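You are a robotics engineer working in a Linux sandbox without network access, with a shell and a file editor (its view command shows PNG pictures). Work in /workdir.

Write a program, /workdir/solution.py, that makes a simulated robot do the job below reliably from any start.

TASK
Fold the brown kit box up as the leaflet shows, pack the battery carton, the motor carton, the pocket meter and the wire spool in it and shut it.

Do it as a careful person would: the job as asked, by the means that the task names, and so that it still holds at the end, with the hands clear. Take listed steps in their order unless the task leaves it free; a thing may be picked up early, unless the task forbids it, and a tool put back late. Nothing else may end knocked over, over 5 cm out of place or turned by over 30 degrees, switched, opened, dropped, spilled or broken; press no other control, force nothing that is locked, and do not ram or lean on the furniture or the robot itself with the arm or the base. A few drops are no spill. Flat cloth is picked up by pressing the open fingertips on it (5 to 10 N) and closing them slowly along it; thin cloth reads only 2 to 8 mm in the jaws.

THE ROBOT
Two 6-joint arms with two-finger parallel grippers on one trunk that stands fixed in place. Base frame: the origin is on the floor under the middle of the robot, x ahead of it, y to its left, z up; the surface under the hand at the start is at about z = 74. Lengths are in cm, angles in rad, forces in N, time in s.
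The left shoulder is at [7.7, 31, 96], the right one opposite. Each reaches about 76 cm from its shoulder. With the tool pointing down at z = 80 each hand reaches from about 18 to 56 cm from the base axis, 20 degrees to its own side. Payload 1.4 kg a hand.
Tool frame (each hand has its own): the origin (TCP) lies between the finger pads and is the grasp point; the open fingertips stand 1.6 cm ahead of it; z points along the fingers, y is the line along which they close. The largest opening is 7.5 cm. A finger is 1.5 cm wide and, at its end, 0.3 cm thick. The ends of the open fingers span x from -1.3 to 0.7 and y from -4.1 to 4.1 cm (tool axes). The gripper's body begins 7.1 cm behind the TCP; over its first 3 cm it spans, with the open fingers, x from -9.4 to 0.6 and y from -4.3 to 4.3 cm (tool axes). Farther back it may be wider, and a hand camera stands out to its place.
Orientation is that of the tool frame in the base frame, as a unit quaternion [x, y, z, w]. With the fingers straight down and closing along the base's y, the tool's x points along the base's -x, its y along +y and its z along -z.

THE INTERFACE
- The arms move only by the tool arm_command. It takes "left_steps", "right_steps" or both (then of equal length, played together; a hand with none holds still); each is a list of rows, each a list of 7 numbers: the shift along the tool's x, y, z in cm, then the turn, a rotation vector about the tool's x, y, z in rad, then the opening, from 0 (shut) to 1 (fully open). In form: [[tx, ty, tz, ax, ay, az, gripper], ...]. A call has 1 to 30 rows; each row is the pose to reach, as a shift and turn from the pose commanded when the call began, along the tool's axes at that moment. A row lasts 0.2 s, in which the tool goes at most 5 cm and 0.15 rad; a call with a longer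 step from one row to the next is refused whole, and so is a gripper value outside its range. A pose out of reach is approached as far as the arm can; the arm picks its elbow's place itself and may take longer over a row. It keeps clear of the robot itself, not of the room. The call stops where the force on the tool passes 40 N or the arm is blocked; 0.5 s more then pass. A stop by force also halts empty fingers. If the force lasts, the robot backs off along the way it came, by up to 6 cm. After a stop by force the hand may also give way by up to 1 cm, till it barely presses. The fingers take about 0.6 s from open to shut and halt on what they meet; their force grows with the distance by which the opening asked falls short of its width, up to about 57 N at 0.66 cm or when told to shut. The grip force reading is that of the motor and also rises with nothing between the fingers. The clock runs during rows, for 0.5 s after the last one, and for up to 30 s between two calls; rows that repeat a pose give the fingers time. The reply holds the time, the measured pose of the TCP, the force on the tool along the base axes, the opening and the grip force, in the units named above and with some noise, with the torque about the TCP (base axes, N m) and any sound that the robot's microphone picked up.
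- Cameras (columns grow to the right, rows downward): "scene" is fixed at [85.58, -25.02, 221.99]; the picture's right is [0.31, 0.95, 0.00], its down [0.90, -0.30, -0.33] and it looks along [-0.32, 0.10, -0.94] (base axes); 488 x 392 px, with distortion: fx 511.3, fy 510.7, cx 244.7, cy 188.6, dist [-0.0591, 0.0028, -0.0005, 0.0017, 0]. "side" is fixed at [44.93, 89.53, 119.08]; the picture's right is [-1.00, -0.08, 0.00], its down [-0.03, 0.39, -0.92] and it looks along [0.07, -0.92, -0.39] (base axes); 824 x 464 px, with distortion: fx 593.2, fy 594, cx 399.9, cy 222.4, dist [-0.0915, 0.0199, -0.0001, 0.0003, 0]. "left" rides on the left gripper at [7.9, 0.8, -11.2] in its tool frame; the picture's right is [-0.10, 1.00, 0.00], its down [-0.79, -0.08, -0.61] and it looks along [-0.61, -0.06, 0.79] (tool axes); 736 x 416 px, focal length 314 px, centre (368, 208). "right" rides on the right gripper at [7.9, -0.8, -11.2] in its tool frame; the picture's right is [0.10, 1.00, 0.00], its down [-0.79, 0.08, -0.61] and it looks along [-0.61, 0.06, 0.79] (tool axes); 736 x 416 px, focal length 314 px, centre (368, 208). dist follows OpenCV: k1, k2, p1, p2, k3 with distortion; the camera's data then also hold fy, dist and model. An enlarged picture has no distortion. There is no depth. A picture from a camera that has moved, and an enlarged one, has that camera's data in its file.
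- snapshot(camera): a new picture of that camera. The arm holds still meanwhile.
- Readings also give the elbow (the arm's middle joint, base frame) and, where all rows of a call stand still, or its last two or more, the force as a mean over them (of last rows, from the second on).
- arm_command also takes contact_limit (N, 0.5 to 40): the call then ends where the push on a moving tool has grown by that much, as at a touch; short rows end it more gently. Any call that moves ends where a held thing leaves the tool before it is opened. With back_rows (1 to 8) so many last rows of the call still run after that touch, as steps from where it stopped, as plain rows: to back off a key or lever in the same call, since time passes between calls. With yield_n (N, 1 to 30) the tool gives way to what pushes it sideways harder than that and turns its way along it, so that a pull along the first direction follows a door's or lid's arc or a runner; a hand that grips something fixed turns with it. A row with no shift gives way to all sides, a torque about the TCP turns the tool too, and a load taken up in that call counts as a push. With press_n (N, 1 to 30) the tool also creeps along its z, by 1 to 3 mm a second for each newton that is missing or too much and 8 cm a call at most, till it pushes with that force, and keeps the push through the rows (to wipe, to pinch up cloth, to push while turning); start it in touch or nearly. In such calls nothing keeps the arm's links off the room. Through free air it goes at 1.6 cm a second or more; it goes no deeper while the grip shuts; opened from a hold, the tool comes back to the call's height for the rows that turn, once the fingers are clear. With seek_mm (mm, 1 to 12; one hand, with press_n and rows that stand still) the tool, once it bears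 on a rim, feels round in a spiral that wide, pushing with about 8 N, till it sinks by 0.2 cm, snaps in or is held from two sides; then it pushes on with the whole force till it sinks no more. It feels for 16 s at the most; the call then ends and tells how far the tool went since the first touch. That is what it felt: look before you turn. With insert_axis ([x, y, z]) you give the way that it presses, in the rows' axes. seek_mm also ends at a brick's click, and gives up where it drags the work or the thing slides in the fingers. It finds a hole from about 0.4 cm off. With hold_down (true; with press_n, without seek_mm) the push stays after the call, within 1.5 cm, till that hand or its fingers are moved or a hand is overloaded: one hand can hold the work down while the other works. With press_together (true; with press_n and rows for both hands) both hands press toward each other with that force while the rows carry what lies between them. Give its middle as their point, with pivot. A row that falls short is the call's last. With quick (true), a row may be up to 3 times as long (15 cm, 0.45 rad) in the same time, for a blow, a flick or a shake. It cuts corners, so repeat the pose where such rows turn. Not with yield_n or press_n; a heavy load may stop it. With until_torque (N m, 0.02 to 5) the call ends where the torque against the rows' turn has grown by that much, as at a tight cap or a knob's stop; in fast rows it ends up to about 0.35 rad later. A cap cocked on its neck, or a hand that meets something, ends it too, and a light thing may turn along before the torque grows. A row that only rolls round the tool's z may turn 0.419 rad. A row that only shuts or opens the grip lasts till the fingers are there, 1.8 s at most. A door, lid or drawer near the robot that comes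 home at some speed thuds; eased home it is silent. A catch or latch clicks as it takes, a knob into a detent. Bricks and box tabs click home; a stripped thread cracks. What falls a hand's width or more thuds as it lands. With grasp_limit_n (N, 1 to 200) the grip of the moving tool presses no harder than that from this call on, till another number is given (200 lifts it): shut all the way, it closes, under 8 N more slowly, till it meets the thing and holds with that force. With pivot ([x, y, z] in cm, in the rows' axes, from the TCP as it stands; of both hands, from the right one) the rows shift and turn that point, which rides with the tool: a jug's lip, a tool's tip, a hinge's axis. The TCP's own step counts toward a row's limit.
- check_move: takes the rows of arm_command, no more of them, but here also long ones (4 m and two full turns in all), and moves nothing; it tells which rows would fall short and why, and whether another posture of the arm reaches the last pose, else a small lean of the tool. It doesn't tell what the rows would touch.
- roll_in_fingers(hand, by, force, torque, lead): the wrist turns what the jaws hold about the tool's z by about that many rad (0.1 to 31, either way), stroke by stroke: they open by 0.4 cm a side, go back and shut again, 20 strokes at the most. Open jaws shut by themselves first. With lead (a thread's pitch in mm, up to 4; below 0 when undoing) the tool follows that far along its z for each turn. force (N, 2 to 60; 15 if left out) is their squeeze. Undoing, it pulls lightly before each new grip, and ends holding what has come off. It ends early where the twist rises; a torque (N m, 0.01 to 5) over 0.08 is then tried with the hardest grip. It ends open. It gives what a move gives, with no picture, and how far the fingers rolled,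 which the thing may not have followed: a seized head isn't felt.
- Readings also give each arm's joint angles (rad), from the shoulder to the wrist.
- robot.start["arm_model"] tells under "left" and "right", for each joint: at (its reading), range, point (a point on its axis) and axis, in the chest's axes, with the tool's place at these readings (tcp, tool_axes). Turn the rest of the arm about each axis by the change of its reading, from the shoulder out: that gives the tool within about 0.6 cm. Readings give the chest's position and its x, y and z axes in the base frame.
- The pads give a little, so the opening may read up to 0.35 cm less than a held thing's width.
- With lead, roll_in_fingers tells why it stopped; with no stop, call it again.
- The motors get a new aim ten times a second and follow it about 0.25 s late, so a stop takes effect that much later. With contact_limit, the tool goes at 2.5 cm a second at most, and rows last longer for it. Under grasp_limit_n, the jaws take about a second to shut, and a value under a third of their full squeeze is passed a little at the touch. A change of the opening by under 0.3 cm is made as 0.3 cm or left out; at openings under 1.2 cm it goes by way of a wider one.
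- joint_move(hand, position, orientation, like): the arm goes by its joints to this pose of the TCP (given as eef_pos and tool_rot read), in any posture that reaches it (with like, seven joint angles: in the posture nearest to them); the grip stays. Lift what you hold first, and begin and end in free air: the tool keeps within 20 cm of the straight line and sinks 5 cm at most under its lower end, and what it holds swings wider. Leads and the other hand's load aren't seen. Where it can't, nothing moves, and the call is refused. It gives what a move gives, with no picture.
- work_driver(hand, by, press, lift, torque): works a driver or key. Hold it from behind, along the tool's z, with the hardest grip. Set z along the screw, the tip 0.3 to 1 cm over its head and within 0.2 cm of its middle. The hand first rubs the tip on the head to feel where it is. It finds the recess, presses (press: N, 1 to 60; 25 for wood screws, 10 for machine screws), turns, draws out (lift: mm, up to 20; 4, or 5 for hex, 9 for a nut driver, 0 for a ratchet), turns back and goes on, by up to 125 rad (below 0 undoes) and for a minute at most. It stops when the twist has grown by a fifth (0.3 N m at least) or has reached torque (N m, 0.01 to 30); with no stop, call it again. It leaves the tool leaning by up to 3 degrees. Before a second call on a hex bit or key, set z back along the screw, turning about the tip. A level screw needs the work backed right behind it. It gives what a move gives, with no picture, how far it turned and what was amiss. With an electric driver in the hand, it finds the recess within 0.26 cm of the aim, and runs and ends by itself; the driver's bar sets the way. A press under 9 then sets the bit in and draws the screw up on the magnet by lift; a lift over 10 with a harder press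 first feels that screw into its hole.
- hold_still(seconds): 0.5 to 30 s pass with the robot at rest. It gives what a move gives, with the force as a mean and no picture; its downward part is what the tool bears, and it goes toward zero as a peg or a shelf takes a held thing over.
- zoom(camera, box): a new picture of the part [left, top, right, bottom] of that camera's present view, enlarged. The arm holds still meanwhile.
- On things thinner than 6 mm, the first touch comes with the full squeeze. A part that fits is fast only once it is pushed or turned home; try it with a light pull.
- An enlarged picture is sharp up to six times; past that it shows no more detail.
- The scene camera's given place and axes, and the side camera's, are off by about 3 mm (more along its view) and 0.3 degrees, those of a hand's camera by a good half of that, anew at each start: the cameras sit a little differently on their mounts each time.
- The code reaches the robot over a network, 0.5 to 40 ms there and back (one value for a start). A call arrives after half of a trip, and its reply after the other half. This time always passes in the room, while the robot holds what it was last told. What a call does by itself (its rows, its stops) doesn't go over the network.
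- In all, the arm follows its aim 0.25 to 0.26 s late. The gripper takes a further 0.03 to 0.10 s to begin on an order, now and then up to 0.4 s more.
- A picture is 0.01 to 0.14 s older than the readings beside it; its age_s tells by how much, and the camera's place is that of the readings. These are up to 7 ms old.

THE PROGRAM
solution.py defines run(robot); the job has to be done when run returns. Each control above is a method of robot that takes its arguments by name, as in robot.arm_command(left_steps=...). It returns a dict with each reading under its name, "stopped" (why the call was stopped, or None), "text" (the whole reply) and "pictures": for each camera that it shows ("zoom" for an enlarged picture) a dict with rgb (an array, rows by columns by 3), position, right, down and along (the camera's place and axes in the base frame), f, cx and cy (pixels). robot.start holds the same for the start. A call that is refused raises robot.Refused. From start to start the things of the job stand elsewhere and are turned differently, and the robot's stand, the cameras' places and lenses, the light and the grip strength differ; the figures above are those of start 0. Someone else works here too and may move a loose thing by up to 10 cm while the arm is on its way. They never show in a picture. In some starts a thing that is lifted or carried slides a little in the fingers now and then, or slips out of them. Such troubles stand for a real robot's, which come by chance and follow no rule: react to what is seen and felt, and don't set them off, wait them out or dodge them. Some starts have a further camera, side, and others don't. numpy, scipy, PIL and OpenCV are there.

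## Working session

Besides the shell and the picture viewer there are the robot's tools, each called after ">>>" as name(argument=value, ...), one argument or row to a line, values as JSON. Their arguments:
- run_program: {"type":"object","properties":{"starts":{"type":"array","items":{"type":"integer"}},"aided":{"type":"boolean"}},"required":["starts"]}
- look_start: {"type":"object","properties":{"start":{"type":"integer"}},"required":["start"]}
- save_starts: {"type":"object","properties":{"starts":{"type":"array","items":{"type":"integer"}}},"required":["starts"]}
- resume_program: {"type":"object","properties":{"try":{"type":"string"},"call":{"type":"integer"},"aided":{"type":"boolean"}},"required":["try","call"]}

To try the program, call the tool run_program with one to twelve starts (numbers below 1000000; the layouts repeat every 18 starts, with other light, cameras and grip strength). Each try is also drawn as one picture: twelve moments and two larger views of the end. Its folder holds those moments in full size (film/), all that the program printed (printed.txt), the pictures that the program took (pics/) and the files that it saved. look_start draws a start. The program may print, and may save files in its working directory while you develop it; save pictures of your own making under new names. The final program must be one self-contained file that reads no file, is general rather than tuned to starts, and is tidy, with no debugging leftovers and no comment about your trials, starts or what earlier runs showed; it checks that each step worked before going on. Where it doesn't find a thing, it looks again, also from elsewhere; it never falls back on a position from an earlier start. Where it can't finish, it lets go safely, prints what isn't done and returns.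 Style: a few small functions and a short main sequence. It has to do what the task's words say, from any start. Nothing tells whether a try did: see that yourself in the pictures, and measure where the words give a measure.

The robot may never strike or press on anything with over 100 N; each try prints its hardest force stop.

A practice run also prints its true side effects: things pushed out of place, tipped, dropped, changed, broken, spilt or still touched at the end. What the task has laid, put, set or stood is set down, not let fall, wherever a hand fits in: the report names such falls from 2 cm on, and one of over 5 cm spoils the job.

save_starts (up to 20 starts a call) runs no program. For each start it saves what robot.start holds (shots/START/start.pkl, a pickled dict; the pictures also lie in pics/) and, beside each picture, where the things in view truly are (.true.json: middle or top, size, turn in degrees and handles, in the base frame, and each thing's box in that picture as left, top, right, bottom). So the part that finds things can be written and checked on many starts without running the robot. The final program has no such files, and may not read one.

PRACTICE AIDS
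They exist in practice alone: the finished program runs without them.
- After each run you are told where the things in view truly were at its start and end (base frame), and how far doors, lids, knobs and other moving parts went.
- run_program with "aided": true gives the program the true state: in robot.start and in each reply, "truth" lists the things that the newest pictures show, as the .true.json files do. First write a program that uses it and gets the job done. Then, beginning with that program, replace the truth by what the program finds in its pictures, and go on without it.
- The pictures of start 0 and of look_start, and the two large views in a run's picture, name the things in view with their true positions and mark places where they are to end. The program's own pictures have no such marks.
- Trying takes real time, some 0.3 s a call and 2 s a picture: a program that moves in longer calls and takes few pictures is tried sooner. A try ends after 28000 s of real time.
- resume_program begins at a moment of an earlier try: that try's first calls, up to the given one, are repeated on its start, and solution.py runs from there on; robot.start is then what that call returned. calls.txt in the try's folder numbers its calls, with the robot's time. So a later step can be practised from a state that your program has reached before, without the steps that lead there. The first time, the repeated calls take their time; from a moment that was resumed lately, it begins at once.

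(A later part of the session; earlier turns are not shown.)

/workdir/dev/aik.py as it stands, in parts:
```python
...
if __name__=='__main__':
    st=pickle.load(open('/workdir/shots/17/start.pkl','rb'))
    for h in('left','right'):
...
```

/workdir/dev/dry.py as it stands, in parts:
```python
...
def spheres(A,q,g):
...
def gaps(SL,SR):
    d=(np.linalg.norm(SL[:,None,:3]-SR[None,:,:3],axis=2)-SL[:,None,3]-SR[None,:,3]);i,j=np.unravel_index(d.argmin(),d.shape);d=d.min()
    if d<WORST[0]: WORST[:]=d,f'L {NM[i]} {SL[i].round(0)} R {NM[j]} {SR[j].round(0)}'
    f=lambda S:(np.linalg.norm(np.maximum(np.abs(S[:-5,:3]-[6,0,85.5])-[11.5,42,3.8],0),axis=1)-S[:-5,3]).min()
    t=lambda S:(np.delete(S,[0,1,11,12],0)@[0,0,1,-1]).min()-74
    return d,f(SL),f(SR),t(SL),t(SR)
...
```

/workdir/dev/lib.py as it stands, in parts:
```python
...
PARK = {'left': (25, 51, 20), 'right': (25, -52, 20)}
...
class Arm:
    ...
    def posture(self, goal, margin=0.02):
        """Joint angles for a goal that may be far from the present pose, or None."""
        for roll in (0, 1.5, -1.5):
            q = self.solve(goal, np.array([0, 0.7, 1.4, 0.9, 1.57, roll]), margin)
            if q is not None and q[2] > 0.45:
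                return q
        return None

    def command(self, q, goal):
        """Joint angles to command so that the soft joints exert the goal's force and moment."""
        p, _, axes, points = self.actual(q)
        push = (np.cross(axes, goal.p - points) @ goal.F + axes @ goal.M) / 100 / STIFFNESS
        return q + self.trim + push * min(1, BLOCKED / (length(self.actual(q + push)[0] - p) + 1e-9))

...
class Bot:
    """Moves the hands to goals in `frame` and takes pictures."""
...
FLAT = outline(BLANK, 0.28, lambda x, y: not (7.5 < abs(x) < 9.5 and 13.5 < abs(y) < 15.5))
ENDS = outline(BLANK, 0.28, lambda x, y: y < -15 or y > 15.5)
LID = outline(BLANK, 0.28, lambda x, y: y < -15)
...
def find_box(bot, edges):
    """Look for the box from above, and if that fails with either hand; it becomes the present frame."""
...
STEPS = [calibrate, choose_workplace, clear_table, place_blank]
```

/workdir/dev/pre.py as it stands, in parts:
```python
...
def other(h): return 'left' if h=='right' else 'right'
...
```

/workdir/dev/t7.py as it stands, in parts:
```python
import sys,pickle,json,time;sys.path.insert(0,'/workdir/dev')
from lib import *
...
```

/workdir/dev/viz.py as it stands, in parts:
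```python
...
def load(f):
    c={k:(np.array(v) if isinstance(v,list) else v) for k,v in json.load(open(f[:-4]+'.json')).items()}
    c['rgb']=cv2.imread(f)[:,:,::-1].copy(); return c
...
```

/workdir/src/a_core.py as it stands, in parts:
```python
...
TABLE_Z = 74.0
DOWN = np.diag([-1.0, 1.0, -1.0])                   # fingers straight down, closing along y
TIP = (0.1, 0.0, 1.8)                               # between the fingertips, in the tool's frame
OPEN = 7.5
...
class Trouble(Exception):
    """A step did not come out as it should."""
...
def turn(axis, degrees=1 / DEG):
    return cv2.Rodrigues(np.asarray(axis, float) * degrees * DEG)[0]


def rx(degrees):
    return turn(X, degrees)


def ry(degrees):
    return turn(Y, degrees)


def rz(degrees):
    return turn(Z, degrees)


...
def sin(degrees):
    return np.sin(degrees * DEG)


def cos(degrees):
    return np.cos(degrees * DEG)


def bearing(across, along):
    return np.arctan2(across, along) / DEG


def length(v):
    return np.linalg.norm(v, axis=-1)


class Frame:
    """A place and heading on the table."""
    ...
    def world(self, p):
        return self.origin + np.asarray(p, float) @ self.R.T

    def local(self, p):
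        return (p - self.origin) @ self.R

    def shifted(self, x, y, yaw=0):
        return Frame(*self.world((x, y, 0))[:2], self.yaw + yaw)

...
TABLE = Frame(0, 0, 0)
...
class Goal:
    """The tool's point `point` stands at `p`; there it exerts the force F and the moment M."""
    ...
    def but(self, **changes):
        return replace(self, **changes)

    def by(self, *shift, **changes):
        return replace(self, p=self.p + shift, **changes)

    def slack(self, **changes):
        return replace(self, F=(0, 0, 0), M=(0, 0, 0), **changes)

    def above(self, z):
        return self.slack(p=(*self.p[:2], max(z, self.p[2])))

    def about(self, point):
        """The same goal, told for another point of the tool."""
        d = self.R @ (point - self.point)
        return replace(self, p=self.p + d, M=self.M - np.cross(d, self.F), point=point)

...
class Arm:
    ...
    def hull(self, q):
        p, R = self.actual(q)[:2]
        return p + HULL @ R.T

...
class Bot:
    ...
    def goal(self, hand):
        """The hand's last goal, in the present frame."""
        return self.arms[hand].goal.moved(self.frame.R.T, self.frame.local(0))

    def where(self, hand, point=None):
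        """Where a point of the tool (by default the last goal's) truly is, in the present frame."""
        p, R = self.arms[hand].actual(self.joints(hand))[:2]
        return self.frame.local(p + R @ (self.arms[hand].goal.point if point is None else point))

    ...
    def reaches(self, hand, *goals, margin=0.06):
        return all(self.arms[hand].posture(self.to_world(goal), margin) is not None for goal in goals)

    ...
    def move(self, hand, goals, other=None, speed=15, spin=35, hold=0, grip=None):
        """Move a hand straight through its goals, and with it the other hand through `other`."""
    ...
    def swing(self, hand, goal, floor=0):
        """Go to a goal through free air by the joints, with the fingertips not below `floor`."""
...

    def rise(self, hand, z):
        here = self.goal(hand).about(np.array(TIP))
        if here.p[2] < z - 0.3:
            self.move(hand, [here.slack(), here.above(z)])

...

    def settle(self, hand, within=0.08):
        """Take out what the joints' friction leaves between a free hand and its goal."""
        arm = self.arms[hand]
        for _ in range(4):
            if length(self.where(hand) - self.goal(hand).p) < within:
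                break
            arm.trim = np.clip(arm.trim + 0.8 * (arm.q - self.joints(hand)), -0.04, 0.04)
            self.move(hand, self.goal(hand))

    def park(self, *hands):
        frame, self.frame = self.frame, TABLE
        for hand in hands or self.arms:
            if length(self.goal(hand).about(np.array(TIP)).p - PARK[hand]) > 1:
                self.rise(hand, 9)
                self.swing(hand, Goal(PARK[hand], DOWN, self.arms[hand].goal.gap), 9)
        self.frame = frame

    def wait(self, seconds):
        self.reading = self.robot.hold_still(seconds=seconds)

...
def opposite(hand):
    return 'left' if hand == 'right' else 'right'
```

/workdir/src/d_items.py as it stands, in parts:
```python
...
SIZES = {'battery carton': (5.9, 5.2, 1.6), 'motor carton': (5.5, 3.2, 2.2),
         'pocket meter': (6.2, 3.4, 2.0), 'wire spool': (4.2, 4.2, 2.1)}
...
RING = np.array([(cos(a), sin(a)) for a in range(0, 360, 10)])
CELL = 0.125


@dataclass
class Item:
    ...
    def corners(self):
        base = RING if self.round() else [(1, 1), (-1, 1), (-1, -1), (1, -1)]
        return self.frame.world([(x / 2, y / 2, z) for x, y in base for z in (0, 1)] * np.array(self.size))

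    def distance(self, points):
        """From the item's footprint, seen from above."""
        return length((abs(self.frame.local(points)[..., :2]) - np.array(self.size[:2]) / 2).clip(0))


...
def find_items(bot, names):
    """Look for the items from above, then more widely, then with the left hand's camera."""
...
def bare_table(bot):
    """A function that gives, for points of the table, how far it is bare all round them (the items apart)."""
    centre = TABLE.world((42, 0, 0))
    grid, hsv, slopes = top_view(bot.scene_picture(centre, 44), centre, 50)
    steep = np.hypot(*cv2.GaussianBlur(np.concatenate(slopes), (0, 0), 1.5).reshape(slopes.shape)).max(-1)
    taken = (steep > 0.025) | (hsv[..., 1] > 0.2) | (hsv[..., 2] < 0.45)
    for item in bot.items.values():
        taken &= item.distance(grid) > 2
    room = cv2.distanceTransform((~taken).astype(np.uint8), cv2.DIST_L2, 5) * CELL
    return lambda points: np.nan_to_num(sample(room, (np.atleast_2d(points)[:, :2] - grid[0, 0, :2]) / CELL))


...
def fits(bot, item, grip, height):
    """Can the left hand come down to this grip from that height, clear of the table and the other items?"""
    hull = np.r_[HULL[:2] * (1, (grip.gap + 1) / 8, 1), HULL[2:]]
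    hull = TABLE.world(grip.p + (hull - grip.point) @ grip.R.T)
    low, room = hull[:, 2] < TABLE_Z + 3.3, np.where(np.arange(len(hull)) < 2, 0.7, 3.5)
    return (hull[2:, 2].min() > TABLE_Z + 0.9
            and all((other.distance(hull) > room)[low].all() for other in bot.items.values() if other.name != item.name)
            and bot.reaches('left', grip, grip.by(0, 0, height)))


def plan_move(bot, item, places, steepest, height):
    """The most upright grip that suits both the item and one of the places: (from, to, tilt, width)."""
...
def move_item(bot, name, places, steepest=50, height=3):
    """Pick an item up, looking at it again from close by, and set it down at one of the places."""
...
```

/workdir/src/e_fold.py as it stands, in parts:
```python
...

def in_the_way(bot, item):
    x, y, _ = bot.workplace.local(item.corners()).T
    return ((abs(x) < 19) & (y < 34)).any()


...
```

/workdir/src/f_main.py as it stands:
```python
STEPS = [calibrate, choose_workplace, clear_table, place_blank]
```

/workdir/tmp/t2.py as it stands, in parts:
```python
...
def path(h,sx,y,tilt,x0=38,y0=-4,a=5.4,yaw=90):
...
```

View /workdir/tmp/a.png

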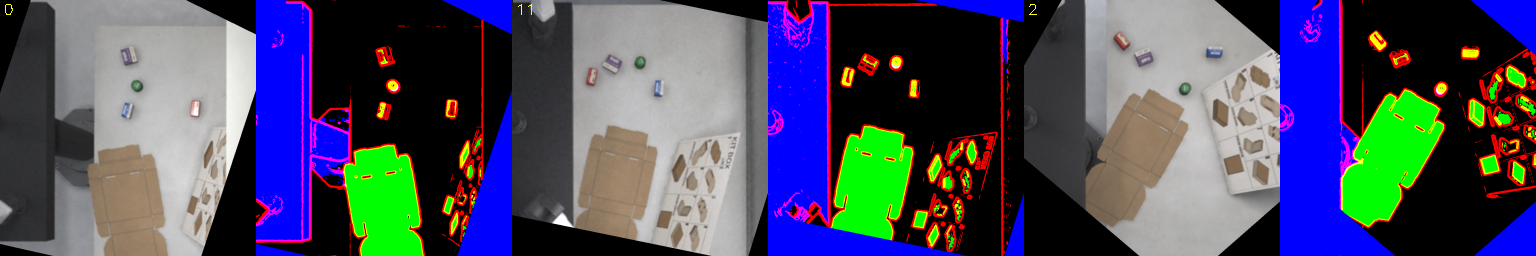

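```bash
cd /workdir; python3 - <<'EOF'
s=open('src/a_core.py').read()
a=s.index("    def rise(");b=s.index("    def settle(")
s=s[:a]+'''    def overhead(self, hand, goal, z):
        """The goal raised to the height z, and drawn in toward the shoulder if the arm needs that."""
        inward = (self.frame.local(self.arms[hand].points[0]) - goal.p) * (1, 1, 0)
        for cm in (0, 1, 2, 3, 5, 8):
            raised = goal.above(z).by(*cm * inward / length(inward))
            if self.reaches(hand, raised, margin=0.03):
                return raised
        return goal.above(z)

    def rise(self, hand, z):
        here = self.goal(hand).about(np.array(TIP))
        if here.p[2] < z - 0.3:
            self.move(hand, [here.slack(), self.overhead(hand, here, z)])

    def hop(self, hand, goal, z=8):
        """Go up to the height z, over and down to the goal."""
        self.rise(hand, z)
        self.swing(hand, self.overhead(hand, goal, z), z)
        if goal.p[2] < z:
            self.move(hand, goal)

'''+s[b:]
s=s.replace("def settle(self, hand, within=0.08)","def settle(self, hand, within=0.2)").replace("        for _ in range(4):\n            if length(self.where","        for _ in range(2):\n            if length(self.where")
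open('src/a_core.py','w').write(s)

s=open('src/d_items.py').read()
s=s.replace("""    return (hull[2:, 2].min() > TABLE_Z + 0.9
""","""    return (hull[2:, 2].min() > TABLE_Z + 0.9 and hull[:, 0].min() > ROBOT_FRONT
""").replace("CELL = 0.125\n","CELL = 0.125\nROBOT_FRONT = 18.0\n")
s=s.replace("(0, 0), 1.5).reshape","(0, 0), 2).reshape").replace("steep > 0.025","steep > 0.015")
open('src/d_items.py','w').write(s)

s=open('src/e_fold.py').read()
a=s.index("def in_the_way(")
s=s[:a]+'''def in_the_way(bot, item, shelf):
    """Does the item lie where the folding needs room, across the shelf places, or too far off for an upright grip?"""
    x, y, _ = bot.workplace.local(item.corners()).T
    if any(length(place.origin - item.frame.origin) < 1.5 for place in shelf) and y.min() > 34:
        return False
    return (((abs(x) < 19) & (y < 34)).any() or any(item.distance(place.origin) < 4 for place in shelf)
            or not plan_move(bot, item, [bot.workplace.shifted(0, 8)], 20, 7))


def clear_table(bot):
    """Line up what is in the way to the left of the workplace, the nearest thing first."""
    find_items(bot, SIZES)
    room = bare_table(bot)
    shelf = [Frame(x, bot.workplace.y + 38, 0) for x in np.arange(54.5, 24, -7.3)]
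    shelf = [place for place in shelf if room(place.origin) > 3][:len(SIZES)]
    for _ in range(10):
        bot.frame = TABLE
        todo = [item for item in bot.items.values() if in_the_way(bot, item, shelf)]
        if not todo:
            return
        for item in sorted(todo, key=lambda item: length(item.frame.origin - bot.arms['left'].points[0])):
            others = [other for other in bot.items.values() if other is not item]
            free = [place for place in shelf if all(other.distance(place.origin) > 3.6 for other in others)]
            if plan_move(bot, item, free, 50, 3):
                move_item(bot, item.name, free)
                break
        else:
            break
        find_items(bot, SIZES)
    raise Trouble('the table could not be cleared')


def look(bot, edges):
    bot.park()
    return find_box(bot, edges)


def bring_within_reach(bot):
    """Slide the blank toward the workplace, with two fingertips on its floor, till its far side can be folded."""
    for _ in range(8):
        box = look(bot, FLAT)
        beyond = box.world([(x, y, 0) for x in (16, 18) for y in range(-14, 7, 2)])
        shift = box.local(bot.workplace.origin)
        if far_side(bot) and (length(shift) < 1.5 or (bare_table(bot)(beyond) > 0.3).all()):
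            return
        shift *= min(1.15, 10 / length(shift))
        start = Goal((-3, -5, 0.3), DOWN, OPEN)
        pull = 3 * shift / length(shift) - 8 * Z
        bot.hop('right', start.by(0, 0, 1), 6)
        bot.move('right', [start.but(F=-8 * Z), start.but(F=pull), start.by(*shift, F=pull)], speed=4, hold=1)
        bot.move('right', start.but(p=(*bot.where('right')[:2], 0.3), F=-2 * Z))
    raise Trouble('the blank could not be slid within reach')


# ---------------------------------------------------------------- the side walls

LEANING = {'left': rx(-33) @ rz(-90) @ DOWN, 'right': rx(33) @ rz(90) @ DOWN}      # closing along x


@dataclass
class Astride:
    """The right hand astride a side wall: one fingertip on the crease, the other under the wall's edge."""
    sx: int             # 1 for the far wall, -1 for the near one
    y: float
    yaw: float
    lean: float         # along the crease, for each degree of rolling

    def __call__(self, roll, span, press, moment=0, gap=None, inset=0, tilt=None):
        tilt = 5 + self.lean * max(0, roll - 10) if tilt is None else tilt
        axis, upright = -self.sx * Y, rz(self.yaw) @ DOWN
        return Goal((self.sx * (8.85 - inset), self.y, 0.28), turn(axis, roll) @ upright @ ry(-tilt),
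                    span if gap is None else gap, press * (np.clip(roll / 200, 0, 0.15) * X - Z), moment * axis,
                    (0.4, -self.sx * upright[0, 1] * span / 2, 1.8))


def far_side(bot):
    """A way to take the far side wall where the blank lies, or None."""
    for jaws in (Astride(1, y, yaw, 0.1) for y in (-4, -6) for yaw in (90, -90)):
        if bot.reaches('right', jaws(-3, 7, 0, inset=1.3), jaws(0, 3, 0).by(0, 0, 6), jaws(45, 4, 0), margin=0.1):
            return jaws
    return None


def raise_side(bot, jaws):
    """Pinch a flat side wall between its crease and its edge and roll it up, till the jaws shut on it upright."""
    h, width = 'right', 4.5
    bot.hop(h, jaws(8, 7, 0, inset=1.3).by(0, 0, 1.5), 7)
    bot.move(h, jaws(-2, 7, 0, inset=1.3).by(0, 0, 0.8))
    bot.move(h, [jaws(-2, 7, 2, -7, inset=1.3), jaws(-2, 7, 16, -56, inset=1.3)], speed=4)
    bot.move(h, [jaws(-2.5, span, 16, -8 * span, inset=span / 2 - 2.2) for span in np.linspace(6.6, 4.6, 6)], hold=1, grip=30)
    bot.move(h, [jaws(-3, width, 26, -35), jaws(-3, width, 26, -25, 3.5)], hold=3, grip=18)
    bot.move(h, [jaws(9, width, 26, 18, 3.5), jaws(20, width, 24, 28, 3.5)], spin=14)
    roll, span = 35, bot.move(h, jaws(35, width, 20, 40, 3.5), spin=23)
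    for _ in range(4):
        bot.wait(3)
        bot.move(h, [jaws(roll, span, 10), jaws(roll, 5.4, 8), jaws(0, 5.4, 8)])
        span = bot.move(h, [jaws(0, 5.4, 22), jaws(0, 4, 22, 0, 0)], hold=6, grip=20)
        if span < 2.9:
            break
        roll, span = 45, bot.move(h, [jaws(25, span, 18, 20, 0), jaws(45, span, 14, 25, 0)], spin=23)
    tilt = 5 + 25 * jaws.lean
    bot.move(h, [jaws(0, span, 10, 0, span + 1), jaws(0, span + 1, 10, tilt=tilt)])
    if not 0.1 < bot.move(h, [jaws(0, span + 1, 16, tilt=tilt), jaws(0, 0.3, 16, 30, 0, tilt=tilt)], hold=3, grip=200) < 0.6:
        raise Trouble('a side wall did not come up')
    bot.move(h, jaws(35, 0.3, 12, 50, 0, tilt=tilt), spin=23)
    bot.wait(3)
    bot.move(h, jaws(0, 0.3, 8, 15, 0, tilt=tilt))


def leave_side(bot, jaws):
    here = bot.goal('right').slack(gap=1.5)
    bot.move('right', [here, here.by(0, 0, 0.5), jaws(5, 3, 0, tilt=15 + 13 * jaws.lean).by(0, 0, 5.5)])


def fold_far_side(bot):
    """Fold the far side up and, holding it, set the blank square at the workplace."""
    bring_within_reach(bot)
    jaws = far_side(bot)
    raise_side(bot, jaws)
    held = jaws(-12, 0.3, 0, 0, 0).by(0, 0, 0.3)
    bot.move('right', held)
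    bot.frame = bot.box = bot.workplace
    bot.move('right', held, speed=8, spin=15)
    bot.settle('right')
    bot.move('right', held.by(0, 0, -0.3))
    leave_side(bot, jaws)


def fold_near_side(bot):
    """Fold the near side up, then over onto the floor, so that it springs back to upright."""
    look(bot, ENDS)
    jaws = Astride(-1, 6, 90, 0.85)
    raise_side(bot, jaws)
    leave_side(bot, jaws)
    look(bot, ENDS)

    def over(angle, share=1.0, gap=1.6):
        angles, c, s = (90, 110, 130, 140, 148, 157), -cos(angle), sin(angle)
        x = min(4.8 * c + 0.14 * s - 1.6, (2.9 * c - 0.14) / s)
        z = 2.9 if angle < 128 else min(2.9, (x * s + 0.14) / c)
        F = np.interp(angle, angles, (1.5, 3.5, 5, 7, 7, 7)) * X - np.interp(angle, angles, (0, 0.5, 2, 10, 17, 23)) * Z
        return Goal((x - 7.85, -3.5, z + 0.14), LEANING['right'], gap, share * F, point=(0.3, 0, 1.8))
    hold = Goal((3.5, 4, 0.3), rx(-40) @ rz(-90) @ DOWN, 3.75, point=(0.4, 0, 1.8))
    bot.hop('right', over(90, 0, 4).by(-1.3, 0, 0), 6.5)
    bot.hop('left', hold.by(0, 0, 1))
    bot.move('left', [hold.but(F=-2 * Z), hold.but(F=-16 * Z)], speed=4)
    for angles in ((90, 100, 110, 120, 130), (140,), (148,), (157,)):
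        bot.move('right', [over(angle) for angle in angles], speed=4)
    bot.wait(4)
    bot.move('right', [over(140, 0.5, 2), over(120, 0.3, 3), over(95, 0, 3), over(95, 0, 3).by(0, 0, 3.5)], speed=5)
    bot.move('left', [hold, hold.by(0, 3, 8)])


# ---------------------------------------------------------------- the ears

def fold_ear(bot, sx, sy):
    """One hand holds the side wall while the other sweeps its ear round, well past square."""
    hand, top = ('left', 138) if sy > 0 else ('right', 150)
    holder = opposite(hand)
    hold = Goal((sx * 8.7, -sy * 4.5, 0.3), ry(sx * 3) @ LEANING[holder], 4.5, point=(0.4, 0, 1.8))

    def sweep(angle, off=0.7, force=2):
        ear, back = np.array([-sx * sin(angle), sy * cos(angle), 0]), np.array([sx * cos(angle), sy * sin(angle), 0])
        return Goal((sx * 8.8, sy * 8.8, 2.4) + 4.2 * ear + off * back, LEANING[hand], 0, -force * back)
    bot.hop(holder, hold.by(sx * 0.6, 0, 0.6), 6.5)
    if not 0.1 < bot.move(holder, [hold.but(gap=0), hold.but(gap=0, F=-10 * Z)], speed=3, hold=2, grip=200) < 0.6:
        raise Trouble('a side wall is not in the jaws')
    bot.hop(hand, sweep(-30, 2, 0), 6.5)
    bot.move(hand, [sweep(angle) for angle in np.linspace(-27, top, 19)], speed=6)
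    bot.wait(3)
    bot.move(hand, [sweep(angle, 1, 0) for angle in np.linspace(top - 20, 72, 4)] + [sweep(68, 1.2, 0).by(0, 0, 4.5)], speed=8)
    bot.move(holder, [hold, hold.by(sx * 0.5, 0, 6)])


def fold_ears(bot):
    for sy in (-1, 1):
        for sx in (1, -1):
            look(bot, ENDS)
            fold_ear(bot, sx, sy)


# ---------------------------------------------------------------- the front wall

FRONT_HINGE = np.array([0, 9.15, 0.14])


def up(angle):
    """The direction that rises from y by that angle."""
    return np.array([0, cos(angle), sin(angle)])


def on_front(wall, top, inner, way, off=0.14):
    """The point `way` along the inner wall, for these angles of the wall and of the two strips beyond it."""
    return FRONT_HINGE + 4.82 * up(wall) + 0.69 * up(wall + top) + way * up(wall + inner) + off * up(wall + inner - 90)


def front_jaws(tip, rise, gap, F=0 * X, moment=0):
    """The left hand at the front wall, with its outer fingertip at `tip` and its fingers rising outward."""
    return Goal(tip + X, rx(rise - 90) @ DOWN, gap, F, moment * X, (0.1, gap / 2, 1.8))


def get_under_front(bot):
    """Lift the blank by its near wall and slide the left hand's fingers under its front end."""
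    wall = Goal((-8.75, 2, 2.3), ry(-3) @ LEANING['right'], 3, point=(0.2, 0, 1.8))
    under = front_jaws(np.array([0, 17.6, 0.3]), 32, 0)
    bot.hop('left', under.by(0, 5, 0.8))
    bot.hop('right', wall, 7)
    if not 0.1 < bot.move('right', wall.but(gap=0), hold=3, grip=25) < 0.6:
        raise Trouble('the near wall is not in the jaws')
    bot.move('right', wall.by(0, 0, 2.8, gap=0), speed=5, hold=1)
    bot.move('left', [under.by(0, 3, 0.3), under.but(F=-Z)], speed=5)
    bot.move('right', wall.by(0, 0, 0.7, gap=0), speed=4)
    bot.move('right', wall.by(0, 0, 0.7), hold=1)


def hold_far_side(bot):
    """One finger of the right hand holds the floor down, the other keeps the far wall upright."""
    R = ry(-2) @ rx(43) @ rz(90) @ DOWN

    def hold(gap, press):
        return Goal((3.7, 0, 0.3), R, gap, -press * Z, point=(0.4, -np.sign(R[0, 1]) * gap / 2, 1.8))
    bot.hop('right', hold(OPEN, 0).by(0, 0, 1))
    bot.move('right', [hold(OPEN, 2), hold(OPEN, 18)], speed=4)
    bot.move('right', [hold(gap, 18) for gap in (7, 6.5, 6, 5.5, 5.1)], hold=2, grip=200)
    return hold(5.1, 18)


def roll_front_over(bot, hold):
    """Raise the front wall with the lower finger, then bend the inner wall over the ears with the upper one."""
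    def raising(angle):
        gap, inner = np.interp(angle, (20, 70), (0, 4.4)), np.interp(angle, (0, 15), (0, 10))
        F = np.interp(angle, (0, 10), (1, 4)) * up(angle + inner + 90)
        return front_jaws(on_front(angle, inner / 2, inner, 3, 0.2) - gap * up(122), 32, gap, F, np.cross(gap * up(122), F)[0])

    def bending(inner):
        lead, tip = on_front(90, min(inner - 10, 95), inner, 3.3), np.array([0, 9.33, 4.3])
        tip[2] = min(tip[2], lead[2])
        rise = bearing(*(lead - tip)[:0:-1]) % 360 - 90
        F, z = 9 * up(inner + 180), 4.3 if rise < 89 else 4.8
        back = max(0, (36 - np.cross(lead - FRONT_HINGE, F)[0]) / (z - 0.14))
        return front_jaws(tip, rise, length(lead - tip), F - back * Y, np.cross(lead - tip, F)[0] + back * (z - tip[2]))

    def lowering(z, gap, press, moment):
        return front_jaws(np.array([0, 9.4, z]), 90, gap, -press * Z - 2 * Y, moment + press * gap / 2)
    stages = [[raising(angle + more) for more in (-20, -10, 0)] for angle in (30, 60, 90)]
    stages += [[bending(inner - 10), bending(inner)] for inner in range(35, 136, 20)]
    stages += [[lowering(2, 3.6, 12, 12)], [lowering(1, 3.9, 18, 12)] + [lowering(0.3, 3.9, 18, 12)] * 3,
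               [lowering(0.3, 3, 6, 8), lowering(0.4, 2.3, 2, 4)]]
    for goals in stages:
        bot.move('left', goals, hold.but(F=hold.F - goals[-1].F[1] / 2 * Y), speed=4, spin=23)
    shut = lowering(0.45, 1, 0, 0).but(gap=0)
    thickness = bot.move('left', shut, hold=4, grip=200)
    bot.move('left', shut.but(F=-2 * Y - 2 * Z), hold=6, grip=10)
    bot.move('left', Goal((1, 8.5, 1), DOWN, 3.75), grip=200)
    bot.move('left', [Goal((1, 8.5, 8), DOWN, 3.75), Goal((1, 13.5, 8), DOWN, 3.75)], hold.slack(gap=6))
    if not 0.6 < thickness < 1.3:
        raise Trouble('the inner wall did not fold down')


def lock_front(bot):
    """Press on the front wall's top till its tabs click into the floor."""
    look(bot, LID)
    top = Goal((0, 8.6, 5.1), rz(-90) @ DOWN)
    bot.hop('left', top.by(0, 0, 1), 7)
    for press in (10, 20, 27):
        bot.move('left', top.but(F=-press * Z), speed=3, hold=2)
    bot.move('left', [top, top.by(0, 0, 2)])
    if 'click' not in bot.heard:
        raise Trouble('the tabs did not click')


def fold_front(bot):
    look(bot, ENDS)
    get_under_front(bot)
    roll_front_over(bot, hold_far_side(bot))
'''
open('src/e_fold.py','w').write(s)
EOF
echo 'STEPS = [calibrate, choose_workplace, clear_table, fold_far_side, fold_near_side, fold_ears, fold_front, lock_front]' > src/f_main.py; ./B; grep -h "heard" runs/07[0-9]*/log.txt | cut -c1-200 | sort -u | head -5
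```

```text
#142 !! ['heard: click, click'] None
#142 ['heard: click, click']
```

```bash
cd /workdir; cat > dev/dry2.py <<'EOF'
"""kinematic dry run of the fold steps: dry2.py FIRST LAST [x0 ...]"""
import sys,pickle,json,time,traceback,glob;sys.path.insert(0,'/workdir/dev')
import lib,dry
from lib import *
class R: Refused=ValueError
GAP={'roll_front_over':.86,'clamp':.86}
def gap(s,h):
    for f in traceback.extract_stack()[::-1]:
        if f.name in GAP: return GAP[f.name]
    return .25
LOG={}
class A:
    def __init__(s,a,h): s.fk=a.actual;s.h=h
def play(s,paths,grip=None):
    f=[x for x in traceback.extract_stack() if x.filename.endswith('lib.py') and x.name not in('move','swing','hop','rise','park','look','settle')][-1];L=LOG.setdefault(f.name,[99,9,'',99,''])
    for stage in zip(*paths.values()):
        for h,(q,g) in zip(paths,stage):
            a=s.arms[h];a.q,a.goal,a.sent=q,g,q;c=a.command(q,g);m=np.minimum(np.minimum(q,c)-a.limits[:,0],a.limits[:,1]-np.maximum(q,c));m[2]=min(m[2],c[2]-.3)
            if m.min()<L[1]: L[1:3]=m.min(),'%s J%d:%d'%(h[0],m.argmin()+1,f.lineno)
        G=dry.gaps(*[dry.spheres(A(a,h),a.q,a.goal.gap/7.5) for h,a in s.arms.items()])
        if G[0]<L[0]: L[0]=G[0];L[4]=f.lineno
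        L[3]=min(L[3],G[1],G[2])
Bot.play=play;Bot.gap=gap;Bot.wait=lambda s,t:None;Bot.joints=lambda s,h:s.arms[h].q
def fb(bot,edges): bot.frame=bot.box;return bot.box
lib.find_box=fb;lib.bring_within_reach=lambda b:fb(b,0)
if hasattr(lib,'find_lid'): lib.find_lid=lambda bot,*a,**k:(fb(bot,0),(39,17))[1]
names=[s.__name__ for s in STEPS]
for x in map(float,sys.argv[3:] or (35,39)):
    r=R();r.start=pickle.load(open('/workdir/shots/17/start.pkl','rb'));bot=Bot(r);bot.heard='click click';bot.box=bot.workplace=Frame(x,-8,0);LOG.clear()
    for h,a in bot.arms.items(): a.goal=Goal(TABLE.world(PARK[h]),DOWN,OPEN);a.q=a.posture(a.goal)
    for st in STEPS[names.index(sys.argv[1]):names.index(sys.argv[2])+1]:
        if st.__name__=='pack': continue
        try: st(bot)
        except Trouble as e:
            print(x,st.__name__,e,[(f.name,f.lineno) for f in traceback.extract_tb(e.__traceback__)][1:-1])
            for h,a in bot.arms.items(): a.goal=Goal(TABLE.world(PARK[h]),DOWN,OPEN);a.q=a.posture(a.goal)
    print(x,'; '.join('%s %s%s%s'%(k,'arm%.1f:%s '%(v[0],v[4]) if v[0]<2 else '','lim%.2f %s '%(v[1],v[2]) if v[1]<.15 else '','plate%.1f'%v[3] if v[3]<2.5 else '') for k,v in LOG.items() if v[0]<2 or v[1]<.15 or v[3]<2.5))
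EOF
python3 dev/dry2.py fold_far_side lock_front 35 37 39
```

```text
35.0 raise_side plate0.4; fold_near_side plate2.4; fold_ear plate0.4; roll_front_over arm1.0:1139 
37.0 raise_side plate2.4; fold_ear plate2.4; roll_front_over arm1.0:1139 
39.0 roll_front_over arm1.0:1139 
```

>>> run_program(
  starts=[10,11,3],
  aided=true,
)

```text
start 10: the program ran to its end; ended at 283 s after 186 calls; force stops 1, the hardest at 40 N; side effects: none; picture: runs/083_start10/film.png
truly, at the start (base frame, cm): brown kit box middle [40.9, -27.3, 74.1], turned -150.0 degrees; battery carton middle [57.0, 2.2, 74.8], turned -44.0 degrees; brown kit box inside top [41.0, -27.4, 74.3], turned -150.0 degrees; motor carton middle [30.0, 5.4, 75.1], turned 64.0 degrees; pocket meter middle [39.5, 2.7, 75.0], turned -92.0 degrees; wire spool middle [48.7, 20.9, 75.0], turned 106.0 degrees; brown kit box wall top middle [33.8, -14.8, 74.1], turned to -0.0 degrees (shut 90.0, open 0.0); brown kit box inner wall middle [32.5, -12.5, 74.1], turned to 0.0 degrees (shut 90.0, open 0.0); brown kit box front wall middle [35.2, -17.2, 74.1], turned to -0.0 degrees (shut 90.0, open 0.0); brown kit box right front ear middle [25.5, -22.6, 74.1], turned to -0.0 degrees (shut 90.0, open 0.0); brown kit box right side middle [31.4, -32.8, 74.1], turned to 0.0 degrees (shut 90.0, open 0.0); brown kit box left front ear middle [44.7, -11.6, 74.1], turned to -0.0 degrees (shut 90.0, open 0.0); brown kit box left side middle [50.5, -21.7, 74.1], turned to 0.0 degrees (shut 90.0, open 0.0); brown kit box back wall middle [46.7, -37.3, 74.1], turned to -0.0 degrees (shut 90.0, open 0.0); brown kit box right back ear middle [37.1, -42.7, 74.1], turned to 0.0 degrees (shut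 90.0, open 0.0); brown kit box left back ear middle [56.3, -31.7, 74.1], turned to 0.0 degrees (shut 90.0, open 0.0)
truly, at the end (base frame, cm): brown kit box middle [41.3, -26.7, 74.1], turned -150.0 degrees; battery carton middle [31.7, 29.9, 74.8], turned 0.0 degrees; brown kit box inside top [41.4, -26.8, 74.3], turned -150.0 degrees; motor carton middle [54.3, 29.9, 75.1], turned -1.0 degrees; pocket meter middle [47.3, 30.3, 75.0], turned 0.0 degrees; wire spool middle [40.0, 29.9, 75.0], turned 130.0 degrees; brown kit box left side middle [51.0, -21.2, 74.2], turned to 0.1 degrees (shut 90.0, open 0.0); brown kit box left back ear middle [56.6, -31.2, 74.2], turned to 0.9 degrees (shut 90.0, open 0.0); brown kit box back wall middle [47.1, -36.7, 74.2], turned to 0.1 degrees (shut 90.0, open 0.0); brown kit box left front ear middle [45.1, -11.0, 74.2], turned to 0.5 degrees (shut 90.0, open 0.0); brown kit box front wall middle [35.6, -16.6, 74.2], turned to 0.5 degrees (shut 90.0, open 0.0); brown kit box left lid wing middle [61.4, -41.6, 74.2], turned to 0.1 degrees (shut 90.0, open 0.0); brown kit box wall top middle [34.3, -14.2, 74.2], turned to -0.0 degrees (shut 90.0, open 0.0); brown kit box right side middle [31.7, -32.2, 74.2], turned to 0.0 degrees (shut 90.0, open 0.0); brown kit box lid middle [52.5, -46.3, 74.2], turned to -0.1 degrees (shut 90.0, open 0.0); brown kit box right back ear middle [37.4, -42.2, 74.2], turned to 0.1 degrees (shut 90.0, open 0.0)
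truly, parts that move: brown kit box wall top turns from 90 (shut) to 0 (open) degrees: -0 at the start, -0 to -0 on the way, -0 at the end; brown kit box inner wall turns from 90 (shut) to 0 (open) degrees: 0 at the start, 0 to 0 on the way, -0 at the end; brown kit box front wall turns from 90 (shut) to 0 (open) degrees: -0 at the start, -0 to 0.5 on the way, 0.5 at the end; brown kit box right front ear turns from 90 (shut) to 0 (open) degrees: -0 at the start, -0 to -0 on the way, -0 at the end; brown kit box right side turns from 90 (shut) to 0 (open) degrees: 0 at the start, 0 to 0 on the way, 0 at the end; brown kit box left front ear turns from 90 (shut) to 0 (open) degrees: -0 at the start, -0 to 0.5 on the way, 0.5 at the end; brown kit box left side turns from 90 (shut) to 0 (open) degrees: 0 at the start, 0 to 0.9 on the way, 0.1 at the end; brown kit box back wall turns from 90 (shut) to 0 (open) degrees: -0 at the start, -0 to 0.1 on the way, 0.1 at the end

start 11: the program ran to its end; ended at 346 s after 223 calls; force stops 1, the hardest at 40 N; side effects: kit box right side is still touched; picture: runs/083_start11/film.png
truly, at the start (base frame, cm): brown kit box middle [33.2, -18.1, 74.1], turned 168.0 degrees; battery carton middle [31.3, 26.1, 74.8], turned -29.0 degrees; brown kit box inside top [33.1, -18.3, 74.3], turned 168.0 degrees; motor carton middle [49.2, 16.4, 75.1], turned 85.0 degrees; pocket meter middle [23.2, 21.0, 75.0], turned -104.0 degrees; wire spool middle [42.1, 26.5, 75.0], turned -67.0 degrees; brown kit box right front ear middle [24.9, -4.2, 74.1], turned to -0.0 degrees (shut 90.0, open 0.0); brown kit box front wall middle [35.7, -6.8, 74.1], turned to -0.0 degrees (shut 90.0, open 0.0); brown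 kit box wall top middle [36.3, -4.1, 74.1], turned to -0.0 degrees (shut 90.0, open 0.0); brown kit box inner wall middle [36.9, -1.5, 74.1], turned to 0.0 degrees (shut 90.0, open 0.0); brown kit box right side middle [22.4, -15.7, 74.1], turned to 0.0 degrees (shut 90.0, open 0.0); brown kit box left front ear middle [46.5, -9.0, 74.1], turned to -0.0 degrees (shut 90.0, open 0.0); brown kit box right back ear middle [19.9, -27.0, 74.1], turned to 0.0 degrees (shut 90.0, open 0.0); brown kit box left side middle [44.0, -20.5, 74.1], turned to 0.0 degrees (shut 90.0, open 0.0); brown kit box back wall middle [30.7, -29.4, 74.1], turned to -0.0 degrees (shut 90.0, open 0.0); brown kit box left back ear middle [41.5, -31.7, 74.1], turned to 0.0 degrees (shut 90.0, open 0.0)
truly, at the end (base frame, cm): brown kit box middle [34.9, -6.9, 74.1], turned -179.0 degrees; battery carton middle [47.3, 31.2, 74.8], turned -1.0 degrees; brown kit box inside top [34.9, -7.0, 74.3], turned -179.0 degrees; motor carton middle [32.8, 31.0, 75.1], turned 180.0 degrees; pocket meter middle [54.6, 30.9, 75.0], turned 180.0 degrees; wire spool middle [40.2, 31.1, 75.0], turned -59.0 degrees; brown kit box right side middle [23.8, -7.0, 74.4], turned to 5.4 degrees (shut 90.0, open 0.0); brown kit box right front ear middle [23.6, 4.7, 74.4], turned to 1.2 degrees (shut 90.0, open 0.0); brown kit box front wall middle [34.7, 4.7, 74.2], turned to 0.6 degrees (shut 90.0, open 0.0); brown kit box wall top middle [34.6, 7.5, 74.2], turned to 0.0 degrees (shut 90.0, open 0.0); brown kit box inner wall middle [34.6, 10.2, 74.2], turned to -0.0 degrees (shut 90.0, open 0.0); brown kit box right back ear middle [24.0, -18.6, 74.4], turned to 1.0 degrees (shut 90.0, open 0.0); brown kit box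 back wall middle [35.1, -18.4, 74.2], turned to 0.1 degrees (shut 90.0, open 0.0); brown kit box left side middle [44.5, -6.7, 76.4], turned to 67.4 degrees (shut 90.0, open 0.0); brown kit box left front ear middle [44.2, 5.1, 76.4], turned to 0.0 degrees (shut 90.0, open 0.0); brown kit box left back ear middle [44.7, -18.2, 76.4], turned to -0.3 degrees (shut 90.0, open 0.0)
truly, parts that move: brown kit box right front ear turns from 90 (shut) to 0 (open) degrees: -0 at the start, -0 to 1.2 on the way, 1.2 at the end; brown kit box front wall turns from 90 (shut) to 0 (open) degrees: -0 at the start, -0 to 2.2 on the way, 0.6 at the end; brown kit box wall top turns from 90 (shut) to 0 (open) degrees: -0 at the start, -0 to -0 on the way, 0 at the end; brown kit box inner wall turns from 90 (shut) to 0 (open) degrees: 0 at the start, 0 to 0 on the way, -0 at the end; brown kit box right side turns from 90 (shut) to 0 (open) degrees: 0 at the start, 0 to 22.6 on the way, 5.4 at the end; brown kit box left front ear turns from 90 (shut) to 0 (open) degrees: -0 at the start, -0 to -0 on the way, 0 at the end; brown kit box right back ear turns from 90 (shut) to 0 (open) degrees: 0 at the start, 0 to 1 on the way, 1 at the end; brown kit box left side turns from 90 (shut) to 0 (open) degrees: 0 at the start, 0 to 120.4 on the way, 67.4 at the end

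start 3: the program ran to its end; ended at 256 s after 182 calls; force stops 0; side effects: kit meter on the floor; kit meter was dropped, not set down; pocket meter was let fall 63 cm into its place; picture: runs/083_start3/film.png
truly, at the start (base frame, cm): brown kit box middle [48.1, -15.3, 74.1], turned -175.0 degrees; battery carton middle [38.4, 19.2, 74.8], turned 78.0 degrees; brown kit box inside top [48.1, -15.5, 74.3], turned -175.0 degrees; motor carton middle [42.7, 9.0, 75.1], turned -166.0 degrees; pocket meter middle [55.1, 16.1, 75.0], turned 149.0 degrees; wire spool middle [55.1, 24.9, 75.0], turned -73.0 degrees; brown kit box right front ear middle [36.0, -4.6, 74.1], turned to -0.0 degrees (shut 90.0, open 0.0); brown kit box right side middle [37.0, -16.3, 74.1], turned to 0.0 degrees (shut 90.0, open 0.0); brown kit box front wall middle [47.0, -3.8, 74.1], turned to -0.0 degrees (shut 90.0, open 0.0); brown kit box wall top middle [46.8, -1.1, 74.1], turned to -0.0 degrees (shut 90.0, open 0.0); brown kit box inner wall middle [46.5, 1.6, 74.1], turned to 0.0 degrees (shut 90.0, open 0.0); brown kit box right back ear middle [38.1, -27.8, 74.1], turned to 0.0 degrees (shut 90.0, open 0.0); brown kit box back wall middle [49.1, -26.8, 74.1], turned to -0.0 degrees (shut 90.0, open 0.0); brown kit box left front ear middle [58.0, -2.6, 74.1], turned to -0.0 degrees (shut 90.0, open 0.0); brown kit box left side middle [59.1, -14.3, 74.1], turned to 0.0 degrees (shut 90.0, open 0.0); brown kit box right lid wing middle [40.1, -39.1, 74.1], turned to 0.0 degrees (shut 90.0, open 0.0)
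truly, at the end (base frame, cm): brown kit box middle [48.1, -15.3, 74.1], turned -175.0 degrees; battery carton middle [47.3, 29.7, 74.8], turned 179.0 degrees; brown kit box inside top [48.1, -15.5, 74.3], turned -175.0 degrees; motor carton middle [39.8, 29.9, 75.1], turned 179.0 degrees; pocket meter middle [25.9, 29.8, 1.0], turned -92.0 degrees; wire spool middle [54.0, 29.5, 75.0], turned -38.0 degrees; brown kit box right lid wing middle [40.1, -39.1, 74.1], turned to 0.0 degrees (shut 90.0, open 0.0); brown kit box lid flap middle [51.0, -48.4, 74.1], turned to 0.0 degrees (shut 90.0, open 0.0); brown kit box right back ear middle [38.1, -27.8, 74.1], turned to 0.0 degrees (shut 90.0, open 0.0); brown kit box lid middle [50.1, -37.9, 74.1], turned to 0.0 degrees (shut 90.0, open 0.0); brown kit box back wall middle [49.1, -26.8, 74.1], turned to -0.0 degrees (shut 90.0, open 0.0); brown kit box right side middle [37.0, -16.3, 74.1], turned to 0.0 degrees (shut 90.0, open 0.0); brown kit box left lid wing middle [60.1, -37.3, 74.1], turned to 0.0 degrees (shut 90.0, open 0.0); brown kit box inner wall middle [46.5, 1.6, 74.1], turned to 0.0 degrees (shut 90.0, open 0.0)
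truly, parts that move: brown kit box right front ear turns from 90 (shut) to 0 (open) degrees: -0 at the start, -0 to -0 on the way, -0 at the end; brown kit box right side turns from 90 (shut) to 0 (open) degrees: 0 at the start, 0 to 0 on the way, 0 at the end; brown kit box front wall turns from 90 (shut) to 0 (open) degrees: -0 at the start, -0 to -0 on the way, -0 at the end; brown kit box wall top turns from 90 (shut) to 0 (open) degrees: -0 at the start, -0 to -0 on the way, -0 at the end; brown kit box inner wall turns from 90 (shut) to 0 (open) degrees: 0 at the start, 0 to 0 on the way, 0 at the end; brown kit box right back ear turns from 90 (shut) to 0 (open) degrees: 0 at the start, 0 to 0 on the way, 0 at the end; brown kit box back wall turns from 90 (shut) to 0 (open) degrees: -0 at the start, -0 to -0 on the way, -0 at the end; brown kit box left front ear turns from 90 (shut) to 0 (open) degrees: -0 at the start, -0 to -0 on the way, -0 at the end
```

```bash
cd /workdir; ./V 083 "==|!!" 250 14
```

```text
--- 083_start10
== calibrate call 0 t=0
== choose_workplace call 105 t=0
== clear_table call 107 t=0
== fold_far_side call 167 t=0
#186 !! ['stopped in row 4 (right hand): the force on the tool passed its limit at 40 N (the readings are from after the stop); the commanded pose is now the me'] stopped in row 4 (right hand): the force on the tool passed its limit at 40 N (the read
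== FAIL fold_far_side Trouble('stopped in row 4 (right hand): the force on the tool passed its limit at 40 N (the readings are from after the stop); the commanded pose is now the measured one')  [('fold_far_side', 1008), ('raise_side', 992), ('move',
== END BW=0 FW=0 IW=-0 LBE=1 LFE=0 LLWg=0 LS=0 L=-0 LF=0 RBE=0 RFE=-0 RLWg=0 RS=0 WT=-0
--- 083_start11
== calibrate call 0 t=0
== choose_workplace call 105 t=0
== clear_table call 107 t=0
== fold_far_side call 166 t=0
== fold_near_side call 206 t=312
#217 !! ['stopped in row 4 (right hand): the held thing left the tool; the commanded pose is now the measured one'] stopped in row 4 (right hand): the held thing left the tool; the commanded pose is now the measured one
#223 !! ['stopped in row 4 (right hand): the force on the tool passed its limit at 40 N (the readings are from after the stop); the commanded pose is now the me'] stopped in row 4 (right hand): the force on the tool passed its limit at 40 N (the read
== FAIL fold_near_side Trouble('stopped in row 4 (right hand): the force on the tool passed its limit at 40 N (the readings are from after the stop); the commanded pose is now the measured one')  [('fold_near_side', 1022), ('raise_side', 992), ('move
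== END BW=0 FW=1 IW=-0 LBE=-0 LFE=0 LLWg=0 LS=67 L=0 LF=0 RBE=1 RFE=1 RLWg=0 RS=5 WT=0
--- 083_start3
== calibrate call 0 t=0
== choose_workplace call 105 t=0
== clear_table call 107 t=0
#169 !! ['heard: thud, thud'] None
== FAIL clear_table Trouble('the pocket meter could not be found')  [('clear_table', 918), ('find_items', 770)]
== END BW=-0 FW=-0 IW=0 LBE=0 LFE=-0 LLWg=0 LS=0 L=0 LF=0 RBE=0 RFE=-0 RLWg=0 RS=0 WT=-0
```

```bash
cd /workdir; sed -n '/== fold_far/,$p' runs/083_start10/log.txt | grep -v '==' | cut -c1-150 | sed 's/fold_[a-z_]*\.//' | tail -7;  sed -n '/== fold_far/,$p' runs/083_start11/log.txt | grep -v '==' | cut -c1-150| sed 's/fold_[a-z_]*\.//' | tail -48
```

```text
#181 raise_side:989  B0.6,0.2,0.0 y-0 t0 |r g0.00 7.8,-3.3,-1.2 e-1.0,0.7,-1.4 F3,-2,6
#182 raise_side:984 wait  B0.5,0.3,0.0 y-0 t0
#183 raise_side:985  B0.5,0.3,0.0 y-0 t0 |r g5.40 9.2,-3.6,-0.1 e0.4,0.4,-0.3 F-6,3,8
#184 raise_side:986  B0.5,0.3,0.1 y-0 t0 |r g2.46 8.7,-3.5,-0.3 e-0.2,0.5,-0.6 F-0,1,20
#185 raise_side:991  B0.4,0.2,0.0 y-0 t0 |r g3.40 9.1,-3.6,-0.1 e0.2,0.4,-0.3 F-2,1,8
#186 !! ['stopped in row 4 (right hand): the force on the tool passed its limit at 40 N (the readings are from after the stop); the commanded pose is 
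#186 raise_side:992  B0.6,0.3,0.0 y-0 t0 |r g0.79 10.4,-3.6,2.1 e0.0,0.0,0.0 F2,0,0
#177 raise_side:976  |r g7.19 7.4,-4.0,7.5 e-0.1,0.0,0.5 F-2,-2,2
#178 raise_side:976  |r g7.19 7.6,-4.1,2.3 e0.0,-0.1,0.5 F0,1,1
#179 raise_side:977  |r g7.19 7.6,-4.1,1.4 e0.0,-0.1,0.3 F-7,-4,2
#180 raise_side:978  |r g6.90 7.1,-3.9,0.2 e-0.4,0.1,-0.1 F1,1,15
#181 raise_side:979  |r g4.67 8.8,-3.7,0.2 e0.0,0.3,-0.1 F1,-2,16
#182 raise_side:980  |r g4.44 8.8,-3.6,0.1 e0.0,0.4,-0.2 F-1,-1,25
#183 raise_side:981 LS=23 |r g4.41 8.7,-3.8,0.1 e-0.2,0.2,-0.2 F-1,-0,22
#184 raise_side:982 LS=38 |r g4.38 8.7,-3.9,0.0 e-0.2,0.1,-0.3 F-2,-0,18
#185 raise_side:984 wait 
#186 raise_side:985 LS=17 |r g5.37 8.9,-3.8,0.4 e0.1,0.2,0.1 F-5,-2,7
#187 raise_side:986 LS=13 |r g4.38 9.0,-3.6,0.2 e0.1,0.4,-0.1 F0,-0,22
#188 raise_side:989 LS=58 |r g4.23 8.6,-3.9,0.1 e-0.2,0.1,-0.2 F-3,-0,14
#189 raise_side:984 wait 
#190 raise_side:985 LS=30 |r g5.39 8.8,-3.7,0.3 e0.0,0.3,0.0 F-4,-1,8
#191 raise_side:986  |r g4.03 8.8,-3.4,0.2 e-0.1,0.6,-0.1 F1,-2,22
#192 raise_side:989 LS=79 |r g3.65 8.5,-3.7,0.0 e-0.3,0.3,-0.2 F-3,-0,14
#193 raise_side:984 wait 
#194 raise_side:985 LS=43 |r g5.45 8.8,-3.6,0.3 e-0.1,0.4,0.0 F2,2,7
#195 raise_side:986 LS=63 B0.2,0.2,0.0 y1 t0 |r g1.97 7.8,-3.4,0.2 e-1.1,0.6,-0.1 F2,2,21
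#196 raise_side:991 LS=53 |r g2.93 8.8,-3.6,0.3 e-0.1,0.4,0.0 F-2,1,10
#197 raise_side:992 LS=89 B0.3,0.2,0.0 y1 t0 |r g0.20 8.8,-3.5,0.2 e-0.1,0.5,-0.1 F1,0,14
#198 raise_side:994 LS=120 B0.2,0.0,0.2 y1 t1 |r g0.26 8.5,-3.6,0.1 e-0.3,0.4,-0.2 F3,3,13
#199 raise_side:995 wait  B0.2,0.0,0.2 y1 t1
#200 raise_side:996 LS=90 B0.2,0.0,0.0 y1 t0 |r g0.20 8.7,-3.7,0.3 e-0.2,0.3,0.0 F-3,-0,8
#201 run.fold_far_sid:1010 LS=78 b~2 B0.2,0.0,0.3 y1 t1 |r g0.20 8.8,-3.7,0.8 e-0.1,0.3,0.2 F-4,-3,2
#202 run.fold_far_sid:1012 BW=-2 b~3 B0.5,-0.2,0.3 y0 t2 |r g0.20 8.9,-3.8,0.9 e0.1,0.2,0.3 F-9,-5,2
#203 run.fold_far_sid:1013 FW=2 b~3 B0.5,-0.2,0.4 y0 t2 |r g0.20 9.0,-3.7,1.0 e0.1,0.3,0.4 F-10,-6,4
#204 run.fold_far_sid:1013  b~3 B0.5,-0.2,0.4 y0 t2 |r g0.20 9.0,-3.8,1.0 e0.1,0.2,0.4 F-7,-4,4
#205 run.fold_far_sid:1014  b~3 B0.5,-0.2,0.4 y0 t2 |r g0.20 9.0,-3.7,0.9 e0.2,0.3,0.6 F1,-0,4
#206 leave_side:1001 BW=-0 LS=68 B0.2,-0.2,0.0 y1 t0 |r g2.99 8.6,-4.2,5.0 e-0.2,-0.2,-0.7 F8,4,-2
#207 look:923  B0.2,-0.2,0.0 y1 t0 |r g2.99 45.2,-11.9,8.0 e-0.2,-0.2,-1.0 F-0,-0,-2
#208 look:923  B0.2,-0.2,0.0 y1 t0 |r g2.99 25.0,-52.1,20.0 e0.0,-0.1,0.0 F0,0,-0
#210 raise_side:976  |r g6.99 -7.5,6.1,7.3 e0.0,0.1,0.3 F-1,-0,1
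#211 raise_side:976  |r g6.99 -7.3,6.3,2.1 e0.2,0.3,0.3 F-1,0,2
#212 raise_side:977  |r g6.99 -7.4,6.0,1.0 e0.2,0.0,-0.1 F1,2,-2
#213 raise_side:978  |r g6.99 -7.7,5.9,0.2 e-0.1,-0.1,-0.1 F1,0,16
#214 raise_side:979  |r g4.70 -9.0,5.9,0.1 e-0.2,-0.1,-0.1 F-0,-3,15
#215 raise_side:980  |r g4.61 -9.1,5.9,0.0 e-0.3,-0.1,-0.2 F-1,-1,25
#216 raise_side:981 RS=23 |r g4.49 -8.8,5.8,0.2 e0.1,-0.2,-0.1 F-3,-2,24
#217 !! ['stopped in row 4 (right hand): the held thing left the tool; the commanded pose is now the measured one'] stopped in row 4 (right hand): the
#218 raise_side:982 RS=3 B-0.2,0.1,0.4 y1 t3 |r g3.31 -8.9,5.6,-0.1 e0.0,-0.4,-0.4 F-4,-1,18
#218 raise_side:982  B-0.2,0.1,0.4 y1 t3 |r g3.31 -8.9,5.6,-0.1 e0.0,-0.4,-0.4 F-4,-1,18
#219 raise_side:984 wait  B-0.2,0.1,0.4 y1 t3
#220 raise_side:985  |r g5.34 -9.4,5.7,0.3 e-0.6,-0.3,0.0 F-3,-3,11
#221 raise_side:986  B-0.2,0.1,0.4 y1 t2 |r g2.20 -8.9,5.7,0.1 e-0.1,-0.3,-0.2 F-1,-1,23
#222 raise_side:991  B0.0,0.0,0.4 y1 t2 |r g3.19 -9.3,5.5,0.2 e-0.5,-0.5,-0.1 F-3,-0,16
#223 !! ['stopped in row 4 (right hand): the force on the tool passed its limit at 40 N (the readings are from after the stop); the commanded pose is 
#223 raise_side:992 RS=5 B-0.3,0.2,0.0 y1 t0 |r g2.29 -10.4,5.7,2.4 e0.0,0.0,0.0 F1,-1,1
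```

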